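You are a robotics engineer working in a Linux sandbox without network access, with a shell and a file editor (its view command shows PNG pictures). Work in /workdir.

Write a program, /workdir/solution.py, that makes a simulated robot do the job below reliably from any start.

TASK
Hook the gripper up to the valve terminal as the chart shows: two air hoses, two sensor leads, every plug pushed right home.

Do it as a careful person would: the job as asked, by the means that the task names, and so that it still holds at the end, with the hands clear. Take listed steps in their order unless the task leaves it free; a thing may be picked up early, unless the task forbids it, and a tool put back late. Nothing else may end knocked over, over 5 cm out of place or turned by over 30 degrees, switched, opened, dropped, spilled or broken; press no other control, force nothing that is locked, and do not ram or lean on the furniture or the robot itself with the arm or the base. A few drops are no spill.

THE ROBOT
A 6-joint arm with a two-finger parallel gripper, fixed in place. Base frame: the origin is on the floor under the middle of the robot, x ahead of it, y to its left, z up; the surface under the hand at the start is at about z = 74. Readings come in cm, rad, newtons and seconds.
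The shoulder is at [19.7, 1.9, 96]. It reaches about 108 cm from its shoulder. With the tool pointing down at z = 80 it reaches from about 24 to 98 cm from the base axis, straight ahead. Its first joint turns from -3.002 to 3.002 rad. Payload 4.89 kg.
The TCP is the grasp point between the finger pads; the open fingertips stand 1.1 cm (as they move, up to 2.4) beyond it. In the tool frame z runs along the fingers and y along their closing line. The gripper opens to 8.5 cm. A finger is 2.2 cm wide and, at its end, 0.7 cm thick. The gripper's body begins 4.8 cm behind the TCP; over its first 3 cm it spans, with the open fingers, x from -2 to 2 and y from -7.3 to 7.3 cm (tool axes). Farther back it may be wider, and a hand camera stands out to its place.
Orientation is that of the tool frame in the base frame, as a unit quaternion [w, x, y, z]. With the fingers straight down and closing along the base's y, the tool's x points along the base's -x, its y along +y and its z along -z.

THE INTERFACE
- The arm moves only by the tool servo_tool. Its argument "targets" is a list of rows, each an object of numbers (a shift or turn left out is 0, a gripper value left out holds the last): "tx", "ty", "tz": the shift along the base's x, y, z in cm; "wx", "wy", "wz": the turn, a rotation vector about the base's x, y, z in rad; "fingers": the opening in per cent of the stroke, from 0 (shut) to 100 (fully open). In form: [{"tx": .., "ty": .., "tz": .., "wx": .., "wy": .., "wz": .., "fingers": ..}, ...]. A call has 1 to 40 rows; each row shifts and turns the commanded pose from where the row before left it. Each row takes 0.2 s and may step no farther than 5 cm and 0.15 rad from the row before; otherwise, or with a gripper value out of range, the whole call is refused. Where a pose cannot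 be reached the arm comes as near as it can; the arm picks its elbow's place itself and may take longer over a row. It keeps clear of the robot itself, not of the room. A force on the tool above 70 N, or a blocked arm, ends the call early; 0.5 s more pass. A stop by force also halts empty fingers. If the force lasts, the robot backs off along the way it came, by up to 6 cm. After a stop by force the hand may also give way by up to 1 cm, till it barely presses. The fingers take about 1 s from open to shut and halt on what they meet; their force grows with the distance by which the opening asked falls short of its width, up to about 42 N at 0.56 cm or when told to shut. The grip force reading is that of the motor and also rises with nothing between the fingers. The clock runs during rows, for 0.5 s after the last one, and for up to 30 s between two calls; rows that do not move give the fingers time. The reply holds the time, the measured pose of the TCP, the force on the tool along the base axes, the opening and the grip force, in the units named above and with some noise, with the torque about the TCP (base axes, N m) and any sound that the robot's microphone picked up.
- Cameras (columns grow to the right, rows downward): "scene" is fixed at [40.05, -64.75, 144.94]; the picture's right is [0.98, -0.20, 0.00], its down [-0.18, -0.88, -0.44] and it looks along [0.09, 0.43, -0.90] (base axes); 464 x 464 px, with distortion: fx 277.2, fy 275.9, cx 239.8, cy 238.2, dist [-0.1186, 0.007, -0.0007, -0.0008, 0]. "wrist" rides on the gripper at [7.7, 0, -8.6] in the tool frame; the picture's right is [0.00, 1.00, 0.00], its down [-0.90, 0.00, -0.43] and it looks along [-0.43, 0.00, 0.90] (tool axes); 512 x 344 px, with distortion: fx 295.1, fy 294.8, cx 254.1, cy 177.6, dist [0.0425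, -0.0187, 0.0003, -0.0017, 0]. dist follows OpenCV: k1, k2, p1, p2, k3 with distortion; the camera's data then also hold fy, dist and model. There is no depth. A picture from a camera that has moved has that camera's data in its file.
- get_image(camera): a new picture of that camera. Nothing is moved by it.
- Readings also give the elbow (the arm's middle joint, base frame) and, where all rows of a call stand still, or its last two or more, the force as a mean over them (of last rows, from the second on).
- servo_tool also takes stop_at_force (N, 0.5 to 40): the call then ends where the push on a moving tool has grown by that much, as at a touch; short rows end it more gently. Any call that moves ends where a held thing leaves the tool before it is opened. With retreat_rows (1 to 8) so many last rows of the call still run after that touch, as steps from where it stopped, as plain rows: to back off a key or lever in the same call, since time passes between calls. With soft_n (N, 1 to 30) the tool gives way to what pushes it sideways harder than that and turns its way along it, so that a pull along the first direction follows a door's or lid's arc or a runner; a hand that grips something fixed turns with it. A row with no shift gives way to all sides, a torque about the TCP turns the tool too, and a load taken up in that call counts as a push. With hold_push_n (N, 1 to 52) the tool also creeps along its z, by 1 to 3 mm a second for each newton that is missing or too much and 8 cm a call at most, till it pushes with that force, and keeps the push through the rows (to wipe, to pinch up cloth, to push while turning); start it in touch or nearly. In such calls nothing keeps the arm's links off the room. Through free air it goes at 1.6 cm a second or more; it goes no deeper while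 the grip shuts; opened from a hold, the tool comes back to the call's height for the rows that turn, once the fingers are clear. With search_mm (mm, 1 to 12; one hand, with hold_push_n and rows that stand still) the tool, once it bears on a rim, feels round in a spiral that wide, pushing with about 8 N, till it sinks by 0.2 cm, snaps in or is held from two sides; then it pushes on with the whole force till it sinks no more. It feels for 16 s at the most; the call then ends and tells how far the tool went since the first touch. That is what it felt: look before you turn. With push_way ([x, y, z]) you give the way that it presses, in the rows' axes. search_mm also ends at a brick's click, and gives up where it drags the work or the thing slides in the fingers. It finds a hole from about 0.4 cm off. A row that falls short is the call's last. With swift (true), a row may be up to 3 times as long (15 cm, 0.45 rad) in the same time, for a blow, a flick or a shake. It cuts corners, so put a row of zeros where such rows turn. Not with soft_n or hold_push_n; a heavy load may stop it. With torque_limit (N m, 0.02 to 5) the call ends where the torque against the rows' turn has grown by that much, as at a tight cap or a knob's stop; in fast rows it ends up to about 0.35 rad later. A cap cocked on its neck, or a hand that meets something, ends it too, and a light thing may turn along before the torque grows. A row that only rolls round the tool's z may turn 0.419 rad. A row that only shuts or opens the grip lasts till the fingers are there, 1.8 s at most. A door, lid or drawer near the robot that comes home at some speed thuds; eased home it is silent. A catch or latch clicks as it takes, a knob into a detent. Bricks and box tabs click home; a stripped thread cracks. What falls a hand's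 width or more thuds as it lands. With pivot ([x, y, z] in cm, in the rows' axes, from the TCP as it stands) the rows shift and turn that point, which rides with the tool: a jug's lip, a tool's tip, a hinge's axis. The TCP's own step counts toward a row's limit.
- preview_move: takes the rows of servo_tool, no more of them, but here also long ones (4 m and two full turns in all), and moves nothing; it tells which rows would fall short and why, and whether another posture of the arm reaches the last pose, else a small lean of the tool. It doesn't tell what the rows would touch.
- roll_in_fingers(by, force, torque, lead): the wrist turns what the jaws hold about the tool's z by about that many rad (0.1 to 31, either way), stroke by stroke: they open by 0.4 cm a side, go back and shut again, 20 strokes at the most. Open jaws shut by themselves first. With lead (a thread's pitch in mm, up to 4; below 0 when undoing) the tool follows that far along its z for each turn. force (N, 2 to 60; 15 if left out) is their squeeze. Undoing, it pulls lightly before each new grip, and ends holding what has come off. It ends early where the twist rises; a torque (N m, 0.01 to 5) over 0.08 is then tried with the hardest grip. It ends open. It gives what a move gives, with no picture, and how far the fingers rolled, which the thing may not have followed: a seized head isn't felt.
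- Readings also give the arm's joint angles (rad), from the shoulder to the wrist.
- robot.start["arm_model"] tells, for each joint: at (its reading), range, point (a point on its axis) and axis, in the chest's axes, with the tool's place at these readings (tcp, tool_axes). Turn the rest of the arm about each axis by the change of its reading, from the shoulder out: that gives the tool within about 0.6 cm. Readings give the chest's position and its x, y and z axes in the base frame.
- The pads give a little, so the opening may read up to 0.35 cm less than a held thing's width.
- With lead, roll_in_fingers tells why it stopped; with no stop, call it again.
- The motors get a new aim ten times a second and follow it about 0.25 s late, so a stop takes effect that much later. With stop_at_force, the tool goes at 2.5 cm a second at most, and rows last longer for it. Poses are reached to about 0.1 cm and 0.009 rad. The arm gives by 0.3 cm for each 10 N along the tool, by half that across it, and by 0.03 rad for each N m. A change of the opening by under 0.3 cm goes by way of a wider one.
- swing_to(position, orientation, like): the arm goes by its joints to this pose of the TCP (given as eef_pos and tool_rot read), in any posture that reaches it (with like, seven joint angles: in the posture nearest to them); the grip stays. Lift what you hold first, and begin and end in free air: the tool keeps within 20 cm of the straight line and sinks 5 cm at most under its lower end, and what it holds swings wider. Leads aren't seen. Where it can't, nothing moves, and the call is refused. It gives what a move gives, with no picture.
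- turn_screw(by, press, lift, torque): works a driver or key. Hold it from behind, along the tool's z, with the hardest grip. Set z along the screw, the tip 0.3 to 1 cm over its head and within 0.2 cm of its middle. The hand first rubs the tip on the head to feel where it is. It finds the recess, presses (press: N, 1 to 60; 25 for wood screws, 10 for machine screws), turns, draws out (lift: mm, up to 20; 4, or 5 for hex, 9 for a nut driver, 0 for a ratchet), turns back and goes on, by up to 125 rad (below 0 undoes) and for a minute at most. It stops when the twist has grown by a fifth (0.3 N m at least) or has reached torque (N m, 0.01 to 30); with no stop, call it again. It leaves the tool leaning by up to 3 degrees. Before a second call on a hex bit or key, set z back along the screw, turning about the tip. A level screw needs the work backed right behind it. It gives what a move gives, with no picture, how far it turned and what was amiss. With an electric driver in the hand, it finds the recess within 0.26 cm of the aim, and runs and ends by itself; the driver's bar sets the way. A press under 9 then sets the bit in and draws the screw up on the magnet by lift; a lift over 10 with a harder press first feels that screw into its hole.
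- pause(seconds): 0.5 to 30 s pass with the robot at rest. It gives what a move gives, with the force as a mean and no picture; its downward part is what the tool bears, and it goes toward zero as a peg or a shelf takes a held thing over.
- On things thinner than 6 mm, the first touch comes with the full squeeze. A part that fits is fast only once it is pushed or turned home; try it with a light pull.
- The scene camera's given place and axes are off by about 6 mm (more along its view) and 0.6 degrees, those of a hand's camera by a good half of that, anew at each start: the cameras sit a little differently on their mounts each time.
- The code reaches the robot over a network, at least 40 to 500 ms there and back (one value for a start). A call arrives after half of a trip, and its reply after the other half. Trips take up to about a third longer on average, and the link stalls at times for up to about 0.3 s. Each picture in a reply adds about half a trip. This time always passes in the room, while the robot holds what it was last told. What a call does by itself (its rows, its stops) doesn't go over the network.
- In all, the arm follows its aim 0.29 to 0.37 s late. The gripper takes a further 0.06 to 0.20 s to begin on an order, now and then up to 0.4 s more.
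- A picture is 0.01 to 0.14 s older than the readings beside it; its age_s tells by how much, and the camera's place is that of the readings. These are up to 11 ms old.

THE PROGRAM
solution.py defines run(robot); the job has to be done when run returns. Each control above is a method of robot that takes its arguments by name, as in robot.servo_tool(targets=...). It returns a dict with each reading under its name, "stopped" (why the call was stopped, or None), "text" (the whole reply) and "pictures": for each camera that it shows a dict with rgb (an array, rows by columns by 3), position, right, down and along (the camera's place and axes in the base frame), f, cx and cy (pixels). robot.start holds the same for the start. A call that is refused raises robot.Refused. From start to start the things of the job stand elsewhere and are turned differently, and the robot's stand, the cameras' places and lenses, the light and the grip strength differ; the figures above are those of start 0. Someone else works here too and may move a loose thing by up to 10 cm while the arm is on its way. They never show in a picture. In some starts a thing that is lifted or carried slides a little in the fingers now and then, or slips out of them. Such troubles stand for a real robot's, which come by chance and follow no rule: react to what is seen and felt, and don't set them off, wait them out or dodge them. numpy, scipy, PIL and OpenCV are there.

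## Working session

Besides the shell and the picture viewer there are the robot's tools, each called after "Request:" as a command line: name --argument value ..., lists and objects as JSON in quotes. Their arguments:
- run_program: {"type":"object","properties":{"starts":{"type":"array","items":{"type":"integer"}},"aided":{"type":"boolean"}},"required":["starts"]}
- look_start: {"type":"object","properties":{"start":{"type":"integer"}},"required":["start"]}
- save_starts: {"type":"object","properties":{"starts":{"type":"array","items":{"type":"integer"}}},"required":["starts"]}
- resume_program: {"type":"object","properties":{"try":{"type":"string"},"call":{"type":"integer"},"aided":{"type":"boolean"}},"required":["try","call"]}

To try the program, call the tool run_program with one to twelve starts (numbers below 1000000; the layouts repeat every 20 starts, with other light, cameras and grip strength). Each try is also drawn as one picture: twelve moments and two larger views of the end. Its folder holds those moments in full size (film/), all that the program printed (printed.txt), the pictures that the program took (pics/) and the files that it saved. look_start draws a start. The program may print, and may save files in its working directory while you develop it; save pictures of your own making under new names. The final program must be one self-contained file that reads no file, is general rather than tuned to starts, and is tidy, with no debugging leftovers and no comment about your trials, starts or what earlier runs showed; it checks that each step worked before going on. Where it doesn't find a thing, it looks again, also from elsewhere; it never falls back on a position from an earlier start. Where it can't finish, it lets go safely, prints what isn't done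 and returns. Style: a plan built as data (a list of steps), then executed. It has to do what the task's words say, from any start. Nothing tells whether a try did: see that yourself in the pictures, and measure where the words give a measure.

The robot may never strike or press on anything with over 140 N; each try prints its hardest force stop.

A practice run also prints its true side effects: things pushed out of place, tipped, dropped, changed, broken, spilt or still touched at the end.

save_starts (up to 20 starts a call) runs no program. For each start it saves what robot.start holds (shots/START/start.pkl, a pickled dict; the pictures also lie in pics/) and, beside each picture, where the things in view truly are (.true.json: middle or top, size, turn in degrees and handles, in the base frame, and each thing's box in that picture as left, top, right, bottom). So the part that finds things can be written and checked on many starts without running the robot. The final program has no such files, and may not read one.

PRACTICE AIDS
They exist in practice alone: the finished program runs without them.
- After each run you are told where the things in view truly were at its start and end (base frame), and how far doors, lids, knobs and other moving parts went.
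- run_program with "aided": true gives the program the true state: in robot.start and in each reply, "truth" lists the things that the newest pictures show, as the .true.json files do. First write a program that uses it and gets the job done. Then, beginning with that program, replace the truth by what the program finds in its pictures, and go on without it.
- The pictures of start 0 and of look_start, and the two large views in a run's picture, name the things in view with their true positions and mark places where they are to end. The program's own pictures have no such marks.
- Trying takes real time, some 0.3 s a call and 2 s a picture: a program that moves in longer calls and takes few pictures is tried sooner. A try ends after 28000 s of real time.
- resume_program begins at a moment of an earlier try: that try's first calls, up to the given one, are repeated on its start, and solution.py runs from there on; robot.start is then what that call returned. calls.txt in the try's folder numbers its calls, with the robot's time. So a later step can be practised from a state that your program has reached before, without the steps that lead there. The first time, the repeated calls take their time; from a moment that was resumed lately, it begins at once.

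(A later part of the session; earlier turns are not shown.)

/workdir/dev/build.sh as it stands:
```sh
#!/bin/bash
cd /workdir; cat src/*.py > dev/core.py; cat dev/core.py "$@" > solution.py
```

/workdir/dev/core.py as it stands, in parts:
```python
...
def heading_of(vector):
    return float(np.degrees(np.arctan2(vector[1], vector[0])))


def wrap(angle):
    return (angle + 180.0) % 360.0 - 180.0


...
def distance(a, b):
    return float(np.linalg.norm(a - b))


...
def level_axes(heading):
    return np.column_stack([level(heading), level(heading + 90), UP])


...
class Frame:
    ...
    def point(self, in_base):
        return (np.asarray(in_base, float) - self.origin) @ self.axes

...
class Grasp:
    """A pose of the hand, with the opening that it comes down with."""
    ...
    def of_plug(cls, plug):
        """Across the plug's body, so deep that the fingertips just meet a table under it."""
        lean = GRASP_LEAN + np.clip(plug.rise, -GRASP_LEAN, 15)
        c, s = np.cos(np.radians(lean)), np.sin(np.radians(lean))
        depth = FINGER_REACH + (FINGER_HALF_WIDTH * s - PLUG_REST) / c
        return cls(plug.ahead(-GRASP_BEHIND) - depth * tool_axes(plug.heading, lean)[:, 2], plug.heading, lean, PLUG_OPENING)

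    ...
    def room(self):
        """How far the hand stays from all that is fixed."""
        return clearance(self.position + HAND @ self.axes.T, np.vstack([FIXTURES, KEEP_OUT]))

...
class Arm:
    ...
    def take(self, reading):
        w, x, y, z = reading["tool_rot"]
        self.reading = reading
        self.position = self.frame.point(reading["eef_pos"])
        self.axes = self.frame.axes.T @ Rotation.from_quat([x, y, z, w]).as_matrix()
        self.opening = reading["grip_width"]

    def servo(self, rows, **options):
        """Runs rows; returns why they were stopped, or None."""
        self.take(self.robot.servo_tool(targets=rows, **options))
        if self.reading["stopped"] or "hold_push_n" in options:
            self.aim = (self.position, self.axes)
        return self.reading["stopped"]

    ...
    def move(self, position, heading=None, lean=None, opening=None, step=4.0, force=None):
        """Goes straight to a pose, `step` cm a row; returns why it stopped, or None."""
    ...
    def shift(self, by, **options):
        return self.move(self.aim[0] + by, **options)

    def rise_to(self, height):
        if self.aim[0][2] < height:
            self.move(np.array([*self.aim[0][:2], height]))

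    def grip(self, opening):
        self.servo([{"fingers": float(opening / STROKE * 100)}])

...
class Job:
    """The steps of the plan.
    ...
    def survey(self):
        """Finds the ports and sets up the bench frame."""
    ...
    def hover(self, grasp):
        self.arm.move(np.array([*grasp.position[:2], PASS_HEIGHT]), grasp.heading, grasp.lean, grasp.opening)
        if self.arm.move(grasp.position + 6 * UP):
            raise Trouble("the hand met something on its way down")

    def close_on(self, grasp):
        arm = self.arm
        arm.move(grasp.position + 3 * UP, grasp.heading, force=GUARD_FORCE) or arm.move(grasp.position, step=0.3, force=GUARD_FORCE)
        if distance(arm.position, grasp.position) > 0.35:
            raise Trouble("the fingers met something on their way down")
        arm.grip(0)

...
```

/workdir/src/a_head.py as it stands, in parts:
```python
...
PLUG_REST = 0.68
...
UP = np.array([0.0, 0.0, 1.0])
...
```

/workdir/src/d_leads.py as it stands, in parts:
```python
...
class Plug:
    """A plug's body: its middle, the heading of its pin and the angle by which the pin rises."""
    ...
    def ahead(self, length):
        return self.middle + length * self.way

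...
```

View /workdir/v/a.png

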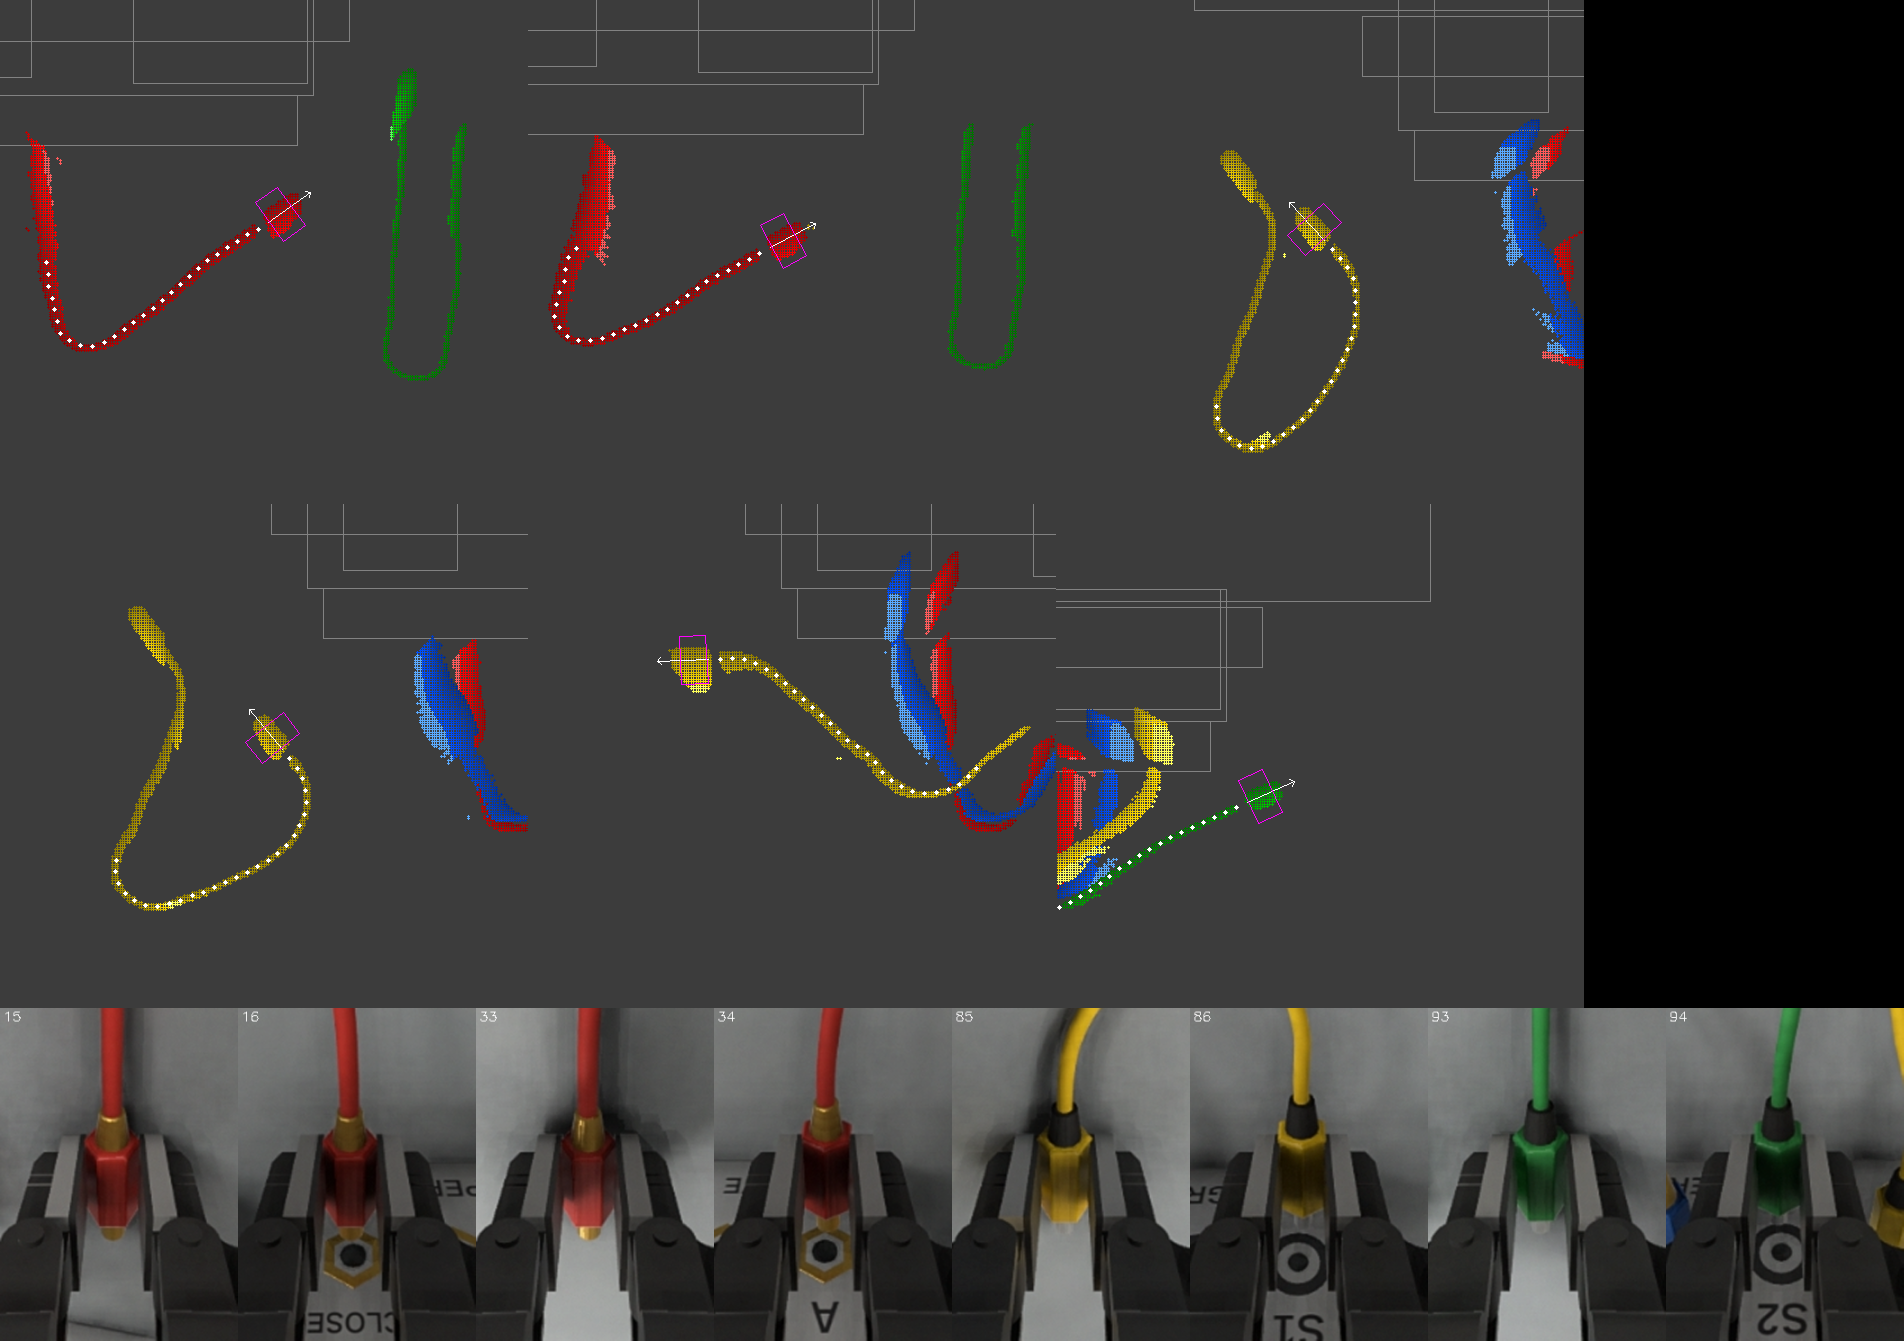

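```bash
cd /workdir && cat > dev/exp2.py <<'E'

def run(robot):
    global GRASP_LEAN
    job=Job(robot); job.survey(); arm=job.arm; fr=arm.frame; h=heading_of(fr.axes[:,0])
    def truth(c):
        T=robot.get_image(camera='wrist')['truth']; out=[]
        for t in T:
            if t['name']==c+' plug':
                hd=wrap(t['yaw']+90-h); hd=hd if abs(hd)<90 else hd+180
                p=Plug(c,fr.point(t['centre']),hd); q=Plug(c,p.ahead(-.22),hd); q.tilt=t['tilt']; out.append(q)
        return out
    out=open('res.txt','w')
    for c,st in (('red',(-12,-15)),('blue',(-12,15)),('green',(-4,-28))):
        arm.rise_to(23); arm.move(np.array([*st,26.]),0,0,8.5)
        ps=[p for p in truth(c) if Grasp.of_plug(p).room()>.6]
        if not ps: continue
        p=max(ps,key=lambda p:abs(p.middle[1]))
        for k in range(9):
            GRASP_LEAN=(13,4,10)[k%3]
            g=Grasp.of_plug(Plug(c,[*p.middle[:2],PLUG_REST],p.heading))
            if k==0: job.hover(g)
            else: arm.move(g.position+3*UP,g.heading,g.lean,g.opening)
            job.close_on(g); w0=arm.opening; e=(arm.position-g.position)[2]
            s=arm.shift(8*UP,step=2,force=7); w1=arm.opening
            s2=arm.shift(np.array([-3,0,0.]),step=2,force=7) or arm.shift(np.array([3,0,0.]),step=2,force=7); arm.take(robot.pause(seconds=8))
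            q=min(truth(c),key=lambda q:distance(q.middle,arm.position))
            d=(q.middle-(p.middle*[1,1,0]+UP*PLUG_REST+arm.position-g.position))@level_axes(g.heading)
            print(c,GRASP_LEAN,'ez',round(e,2),'w',w0,w1,arm.opening,'shift',d.round(2),'tilt',q.tilt,(s or s2 or '')[:50],file=out,flush=True)
            arm.move(g.position+UP*max(.05,-d[2]*(arm.opening>1)),step=1.5); arm.grip(2.6); arm.shift(4*UP)
            p=min(truth(c),key=lambda q:distance(q.middle,arm.position))
    arm.rise_to(23)
E
dev/build.sh dev/exp2.py
```

```text
(no output)
```

Request:
run_program --starts '[2,7]' --aided true

```text
start 2: the program ran to its end; ended at 799 s after 376 calls; force stops 0; side effects: none; picture: runs/011_start2/film.png
truly, at the start (base frame, cm): yellow sensor lead middle [69.2, -1.6, 74.3]; yellow plug middle [79.8, -6.9, 74.6], turned -97.0 degrees; yellow plug middle [79.2, -11.6, 74.6], turned -97.0 degrees; blue air hose middle [53.1, -1.6, 74.2]; blue plug middle [63.9, -6.9, 74.7], turned -127.0 degrees; blue plug middle [61.0, -10.7, 74.7], turned -127.0 degrees; red air hose middle [31.2, -31.7, 74.5]; red plug middle [43.0, -34.2, 74.7], turned -112.0 degrees; red plug middle [40.9, -38.6, 74.7], turned -114.0 degrees; green sensor lead middle [30.8, -41.2, 74.3]; green plug middle [41.8, -49.9, 74.6], turned -138.0 degrees; green plug middle [38.1, -53.1, 74.6], turned -138.0 degrees
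truly, at the end (base frame, cm): yellow sensor lead middle [69.2, -1.6, 74.3]; yellow plug middle [79.2, -11.6, 74.6], turned -97.0 degrees; blue air hose middle [56.5, 0.8, 74.3]; blue plug middle [65.3, -6.9, 74.7], turned -143.0 degrees; blue plug middle [61.3, -10.6, 74.7], turned -148.0 degrees; red plug middle [41.2, -39.5, 74.7], turned -95.0 degrees; green sensor lead middle [30.4, -42.0, 74.3]; green plug middle [41.8, -49.9, 74.6], turned -139.0 degrees; green plug middle [38.6, -53.4, 74.6], turned -135.0 degrees

start 7: the program crashed; ended at 599 s after 231 calls; force stops 0; side effects: gt blue a is still touched; picture: runs/011_start7/film.png
truly, at the start (base frame, cm): yellow sensor lead middle [80.8, -5.3, 74.3]; yellow plug middle [91.1, -14.8, 74.6], turned -142.0 degrees; yellow plug middle [87.3, -17.7, 74.6], turned -142.0 degrees; blue air hose middle [58.5, -15.1, 74.3]; blue plug middle [67.3, -23.2, 74.7], turned -144.0 degrees; blue plug middle [63.5, -26.0, 74.7], turned -144.0 degrees; red air hose middle [32.4, -41.1, 74.3]; red plug middle [40.4, -50.0, 74.7], turned -150.0 degrees; red plug middle [36.3, -52.4, 74.7], turned -150.0 degrees; green sensor lead middle [23.2, -60.6, 74.3]; green plug middle [37.1, -62.5, 74.6], turned -108.0 degrees; green plug middle [35.6, -67.1, 74.6], turned -108.0 degrees
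truly, at the end (base frame, cm): yellow sensor lead middle [80.8, -5.3, 74.3]; yellow plug middle [91.1, -14.8, 74.6], turned -142.0 degrees; yellow plug middle [87.3, -17.7, 74.6], turned -142.0 degrees; blue air hose middle [53.9, -23.0, 74.3]; blue plug middle [66.5, -23.6, 74.7], turned -100.0 degrees; blue plug middle [64.5, -26.1, 74.7], turned -92.0 degrees; red air hose middle [27.0, -48.8, 74.3]; red plug middle [39.4, -50.3, 74.7], turned -107.0 degrees; red plug middle [37.3, -53.1, 74.7], turned -98.0 degrees; green sensor lead middle [23.2, -60.6, 74.3]; green plug middle [37.1, -62.5, 74.6], turned -108.0 degrees; green plug middle [35.6, -67.1, 74.6], turned -108.0 degrees; hook-up chart middle [79.1, -58.4, 92.8], turned -127.0 degrees
Traceback (most recent call last):
  File "solution.py", line 995, in run
    job.close_on(g); w0=arm.opening; e=(arm.position-g.position)[2]
    ~~~~~~~~~~~~^^^
  File "solution.py", line 852, in close_on
    raise Trouble("the fingers met something on their way down")
<run_path>.Trouble: the fingers met something on their way down
```

```bash
cd /workdir; for s in 2 7; do sort -s -k2,2n runs/011_start$s/res.txt; echo; done
```

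```text
red 4 ez 0.06 w 1.62 1.62 1.62 shift [0.01 0.02 0.01] tilt 90 
red 4 ez 0.07 w 1.62 1.62 1.62 shift [ 0.04  0.04 -0.07] tilt 90 
red 4 ez 0.16 w 1.61 1.61 1.61 shift [-0.08 -0.05 -0.13] tilt 89 
blue 4 ez 0.19 w 1.58 1.58 1.58 shift [-0.03  0.08 -0.13] tilt 90 
blue 4 ez 0.26 w 1.59 1.59 1.59 shift [-0.01 -0.   -0.28] tilt 90 
blue 4 ez 0.06 w 1.59 1.59 1.59 shift [-0.17  0.01  0.  ] tilt 90 
green 4 ez 0.21 w 1.47 1.47 1.47 shift [ 0.03  0.01 -0.25] tilt 90 
green 4 ez 0.04 w 1.51 1.51 1.51 shift [ 0.04  0.01 -0.13] tilt 90 
green 4 ez 0.04 w 1.47 1.47 1.47 shift [ 0.02  0.01 -0.07] tilt 90 
red 10 ez 0.13 w 1.61 1.61 1.46 shift [-0.18 -0.02 -0.35] tilt 89 
red 10 ez 0.14 w 1.62 1.62 1.62 shift [ 0.1  -0.01 -0.11] tilt 90 
red 10 ez 0.25 w 1.6 1.6 1.38 shift [-0.09  0.03 -0.52] tilt 91 
blue 10 ez 0.36 w 1.57 1.47 1.47 shift [-0.03 -0.01 -0.37] tilt 90 
blue 10 ez 0.53 w 1.55 0.0 0.0 shift [ 0.15  0.05 -1.61] tilt 90 stopped in row 2: the held thing left the tool; th
blue 10 ez 0.4 w 1.55 1.47 1.47 shift [ 0.03 -0.04 -0.38] tilt 90 
green 10 ez 0.5 w 1.43 0.0 0.0 shift [ 0.26 -0.11 -1.57] tilt 90 stopped in row 2: the held thing left the tool; th
green 10 ez 0.04 w 1.49 0.0 0.0 shift [ 0.51  0.01 -5.5 ] tilt 90 stopped in row 4: the held thing left the tool; th
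green 10 ez 0.06 w 1.49 1.49 1.49 shift [-0.04 -0.05 -0.07] tilt 90 
red 13 ez 0.03 w 1.61 1.61 1.61 shift [ 0.04 -0.04 -0.07] tilt 90 
red 13 ez 0.08 w 1.59 1.59 1.59 shift [ 0.04 -0.02 -0.08] tilt 90 
red 13 ez 0.15 w 1.59 1.59 1.59 shift [ 0.    0.02 -0.08] tilt 90 
blue 13 ez 0.13 w 1.59 1.59 1.59 shift [-0.02  0.03 -0.08] tilt 90 
blue 13 ez 0.21 w 1.58 1.58 1.58 shift [-0.03  0.03 -0.21] tilt 90 
blue 13 ez 0.07 w 1.6 0.0 0.0 shift [ 0.73  0.34 -6.62] tilt 90 stopped in row 5: the held thing left the tool; th
green 13 ez 0.06 w 1.48 1.48 1.48 shift [ 0.11 -0.06 -0.09] tilt 90 
green 13 ez 0.04 w 1.47 1.47 1.47 shift [-0.05 -0.04 -0.04] tilt 90 
green 13 ez 0.05 w 1.51 1.51 1.51 shift [ 0.01 -0.02 -0.12] tilt 90 

red 4 ez 0.11 w 1.59 1.59 1.59 shift [-0.05  0.04 -0.11] tilt 90 
red 4 ez 0.04 w 1.61 1.61 1.61 shift [-0.11  0.01 -0.03] tilt 90 
red 4 ez 0.23 w 1.61 1.61 1.61 shift [-0.04  0.04 -0.18] tilt 89 
blue 4 ez 0.2 w 1.62 1.62 1.62 shift [-0.07  0.   -0.21] tilt 90 
blue 4 ez 0.28 w 1.59 1.59 1.59 shift [-0.09 -0.07 -0.25] tilt 90 
red 10 ez 0.09 w 1.6 1.6 1.6 shift [-0.12 -0.   -0.05] tilt 90 
red 10 ez 0.13 w 1.59 1.59 1.59 shift [-0.02  0.03 -0.1 ] tilt 90 
red 10 ez 0.44 w 1.57 1.47 1.47 shift [-0.01  0.04 -0.44] tilt 90 
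blue 10 ez 0.46 w 1.56 1.51 1.51 shift [-0.06 -0.02 -0.45] tilt 90 
blue 10 ez 0.47 w 1.54 1.53 1.53 shift [-0.06  0.05 -0.38] tilt 90 
red 13 ez 0.03 w 1.64 1.64 1.64 shift [ 0.08 -0.04  0.03] tilt 90 
red 13 ez 0.05 w 1.61 1.61 1.61 shift [ 0.01 -0.02 -0.08] tilt 90 
red 13 ez 0.1 w 1.62 1.62 1.62 shift [-0.1   0.02 -0.03] tilt 90 
blue 13 ez 0.19 w 1.59 1.59 1.59 shift [-0.06 -0.01 -0.22] tilt 90 
blue 13 ez 0.22 w 1.61 1.61 1.61 shift [-0.01  0.02 -0.15] tilt 90 
blue 13 ez 0.33 w 1.61 1.61 1.61 shift [ 0.03  0.09 -0.28] tilt 90 
```

```bash
cd /workdir && cat > dev/exp3.py <<'E'

def run(robot):
    global GRASP_LEAN
    job=Job(robot); job.survey(); arm=job.arm; fr=arm.frame; h=heading_of(fr.axes[:,0])
    def truth(c):
        T=robot.get_image(camera='wrist')['truth']; out=[]
        for t in T:
            if t['name']==c+' plug':
                hd=wrap(t['yaw']+90-h); hd=hd if abs(hd)<90 else hd+180
                p=Plug(c,fr.point(t['centre']),hd); q=Plug(c,p.ahead(-.22),hd); q.tilt=t['tilt']; out.append(q)
        return out
    out=open('res.txt','w')
    def say(*a): print(*a,file=out,flush=True)
    arm.rise_to(23); arm.move(np.array([-12,0,20.]),0,0,8.5)
    for name,f in (('plain',lambda:(arm.shift(-3*UP,step=.3),arm.shift(3*UP))),('guard',lambda:(arm.shift(-3*UP,step=.3,force=7),arm.shift(3*UP))),('guard2',lambda:(arm.shift(-3*UP),arm.shift(3*UP,step=2,force=7))),('grip',lambda:(arm.shift(-3*UP),arm.grip(0),arm.shift(3*UP),arm.grip(2.6))),('pause',lambda:(arm.shift(-3*UP),arm.shift(3*UP),robot.pause(seconds=1)))):
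        e=[]
        for k in range(5): f(); e.append((arm.position-arm.aim[0]).round(2)[2])
        say(name,np.array(e))
    for c,st in (('green',(-4,-28)),('red',(-12,-15))):
        arm.rise_to(23); arm.move(np.array([*st,26.]),0,0,8.5)
        ps=[p for p in truth(c) if Grasp.of_plug(p).room()>.6]
        if not ps: continue
        p=max(ps,key=lambda p:abs(p.middle[1]))
        for k in range(24):
            GRASP_LEAN=(12,3)[k%2]
            g=Grasp.of_plug(Plug(c,[*p.middle[:2],PLUG_REST],p.heading))
            if k==0: job.hover(g)
            arm.move(g.position+1*UP,g.heading,g.lean,g.opening); s0=arm.move(g.position-.6*UP,step=.15,force=3); e0=(arm.position-g.position)[2]
            arm.grip(0); w0=arm.opening; e=(arm.position-g.position)[2]; fz=arm.reading['force'][2]
            s=arm.shift(8*UP,step=2,force=7); w1=arm.opening
            arm.servo([{}]*15); w2=arm.opening; up=arm.position-g.position
            if abs(w2-w0)>.05:
                q=min(truth(c),key=lambda q:distance(q.middle,arm.position))
                d=(q.middle-(p.middle*[1,1,0]+UP*PLUG_REST+up))@level_axes(g.heading)
            else: d=np.zeros(3)
            say(c,GRASP_LEAN,bool(s0),'ez',round(e0,2),round(e,2),'fz',fz,'w',w0,w1,w2,d.round(2) if d.any() else '',(s or '')[:40])
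            arm.move(g.position+UP*max(.1,-d[2]*(w2>1)),step=1.5); arm.grip(2.6); arm.shift(3*UP)
            if d.any() or k%4==3: p=min(truth(c),key=lambda q:distance(q.middle,arm.position))
    arm.rise_to(23)
E
dev/build.sh dev/exp3.py
```

```text
(no output)
```

Request:
run_program --starts '[2]' --aided true

```text
start 2: the program ran to its end; ended at 968 s after 492 calls; force stops 0; side effects: none; picture: runs/012_start2/film.png
truly, at the start (base frame, cm): yellow sensor lead middle [69.2, -1.6, 74.3]; yellow plug middle [79.8, -6.9, 74.6], turned -97.0 degrees; yellow plug middle [79.2, -11.6, 74.6], turned -97.0 degrees; blue air hose middle [53.1, -1.6, 74.2]; blue plug middle [63.9, -6.9, 74.7], turned -127.0 degrees; blue plug middle [61.0, -10.7, 74.7], turned -127.0 degrees; red air hose middle [31.2, -31.7, 74.5]; red plug middle [43.0, -34.2, 74.7], turned -112.0 degrees; red plug middle [40.9, -38.6, 74.7], turned -114.0 degrees; green sensor lead middle [30.8, -41.2, 74.3]; green plug middle [41.8, -49.9, 74.6], turned -138.0 degrees; green plug middle [38.1, -53.1, 74.6], turned -138.0 degrees
truly, at the end (base frame, cm): yellow sensor lead middle [69.2, -1.6, 74.3]; yellow plug middle [79.8, -6.9, 74.6], turned -97.0 degrees; yellow plug middle [79.2, -11.6, 74.6], turned -97.0 degrees; blue air hose middle [53.1, -1.6, 74.2]; blue plug middle [63.9, -6.9, 74.7], turned -127.0 degrees; blue plug middle [61.0, -10.7, 74.7], turned -127.0 degrees; red air hose middle [30.7, -35.5, 74.5]; red plug middle [42.9, -34.1, 74.7], turned -96.0 degrees; red plug middle [41.8, -39.3, 74.7], turned -96.0 degrees; green sensor lead middle [29.9, -42.5, 74.3]; green plug middle [41.8, -49.9, 74.6], turned -137.0 degrees; green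 plug middle [38.5, -53.5, 74.6], turned -134.0 degrees; hook-up chart middle [85.4, -43.6, 92.8], turned -124.0 degrees
```

```bash
cd /workdir; head -5 runs/012_start2/res.txt; tail -n +6 runs/012_start2/res.txt | cat -n | sort -s -k3,3n | sed 's/  */ /g; s/True//; s/\t/ /'
```

```text
plain [ 0.09  0.07  0.06  0.05 -0.14]
guard [0.06 0.22 0.24 0.23 0.19]
guard2 [0.17 0.17 0.29 0.25 0.16]
grip [0.09 0.15 0.23 0.13 0.09]
pause [0.42 0.32 0.35 0.4  0.14]
 2 green 3  ez 0.01 0.05 fz 2.0 w 1.45 1.45 1.45 
 4 green 3  ez 0.01 0.06 fz 2.5 w 1.46 1.46 1.46 
 6 green 3  ez 0.02 0.06 fz 1.7 w 1.48 1.48 1.48 
 8 green 3  ez 0.01 0.06 fz 2.3 w 1.47 1.47 1.47 
 10 green 3  ez 0.01 0.05 fz 1.5 w 1.49 1.49 1.49 
 12 green 3  ez 0.01 0.05 fz 1.2 w 1.47 1.47 1.47 
 14 green 3  ez 0.01 0.05 fz 0.2 w 1.47 1.47 1.47 
 16 green 3  ez 0.02 0.06 fz 2.4 w 1.47 1.47 1.47 
 18 green 3  ez 0.01 0.05 fz 1.1 w 1.47 1.47 1.47 
 20 green 3  ez 0.04 0.08 fz 1.2 w 1.46 1.46 1.46 
 22 green 3  ez 0.01 0.09 fz 2.7 w 1.5 1.5 1.5 
 24 green 3  ez -0.0 0.05 fz 0.8 w 1.48 1.44 1.44 
 26 red 3  ez -0.0 0.04 fz 1.2 w 1.59 1.59 1.59 
 28 red 3  ez 0.03 0.07 fz 1.1 w 1.58 1.58 1.58 
 30 red 3  ez -0.0 0.04 fz 1.0 w 1.61 1.61 1.61 
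 32 red 3  ez -0.01 0.03 fz 1.2 w 1.55 1.55 1.55 
 34 red 3  ez 0.01 0.05 fz 1.0 w 1.61 1.61 1.61 
 36 red 3  ez 0.03 0.07 fz 1.8 w 1.58 1.58 1.58 
 38 red 3  ez -0.0 0.04 fz 1.4 w 1.62 1.62 1.62 
 40 red 3  ez 0.01 0.05 fz 0.6 w 1.62 1.62 1.62 
 42 red 3  ez 0.04 0.09 fz 2.2 w 1.6 1.6 1.6 
 44 red 3  ez -0.0 0.04 fz 1.0 w 1.62 1.62 1.62 
 46 red 3  ez 0.02 0.05 fz 0.6 w 1.6 1.53 1.53 [ 0.03 -0.03 0.06] 
 48 red 3  ez -0.0 0.04 fz 1.1 w 1.61 1.61 1.61 
 1 green 12  ez 0.01 0.05 fz 1.2 w 1.49 1.49 1.49 
 3 green 12  ez 0.01 0.05 fz 1.6 w 1.49 1.49 1.49 
 5 green 12  ez 0.01 0.06 fz 1.5 w 1.53 1.46 1.46 [ 0.03 -0.05 -0.13] 
 7 green 12  ez 0.0 0.05 fz 1.9 w 1.48 1.48 1.48 
 9 green 12  ez -0.01 0.03 fz 1.8 w 1.52 1.46 1.46 [ 0.03 -0.02 -0.05] 
 11 green 12  ez -0.01 0.06 fz 1.8 w 1.49 1.49 1.49 
 13 green 12  ez 0.01 0.05 fz 1.0 w 1.51 1.51 1.51 
 15 green 12  ez -0.01 0.04 fz 1.4 w 1.49 1.49 1.49 
 17 green 12  ez 0.0 0.05 fz 0.5 w 1.49 1.49 1.49 
 19 green 12  ez -0.02 0.02 fz 1.4 w 1.47 1.47 1.47 
 21 green 12  ez -0.02 0.03 fz 1.2 w 1.47 1.47 1.47 
 23 green 12  ez 0.0 0.06 fz 2.6 w 1.49 1.49 1.49 
 25 red 12  ez -0.01 0.07 fz 1.9 w 1.61 1.61 1.61 
 27 red 12  ez -0.01 0.05 fz 2.3 w 1.6 1.6 1.6 
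 29 red 12  ez 0.0 0.05 fz 1.5 w 1.61 1.61 1.61 
 31 red 12  ez -0.02 0.04 fz 0.7 w 1.59 1.59 1.59 
 33 red 12  ez 0.0 0.04 fz 1.4 w 1.56 1.56 1.56 
 35 red 12  ez -0.01 0.04 fz 1.7 w 1.6 1.6 1.6 
 37 red 12  ez 0.0 0.04 fz 1.6 w 1.58 1.58 1.58 
 39 red 12  ez 0.0 0.04 fz 0.5 w 1.6 1.6 1.6 
 41 red 12  ez -0.01 0.05 fz 1.8 w 1.59 1.59 1.59 
 43 red 12  ez -0.01 0.04 fz 1.2 w 1.62 1.62 1.62 
 45 red 12  ez 0.0 0.04 fz 0.9 w 1.58 1.58 1.58 
 47 red 12  ez 0.0 0.06 fz 0.5 w 1.63 1.63 1.63 
```

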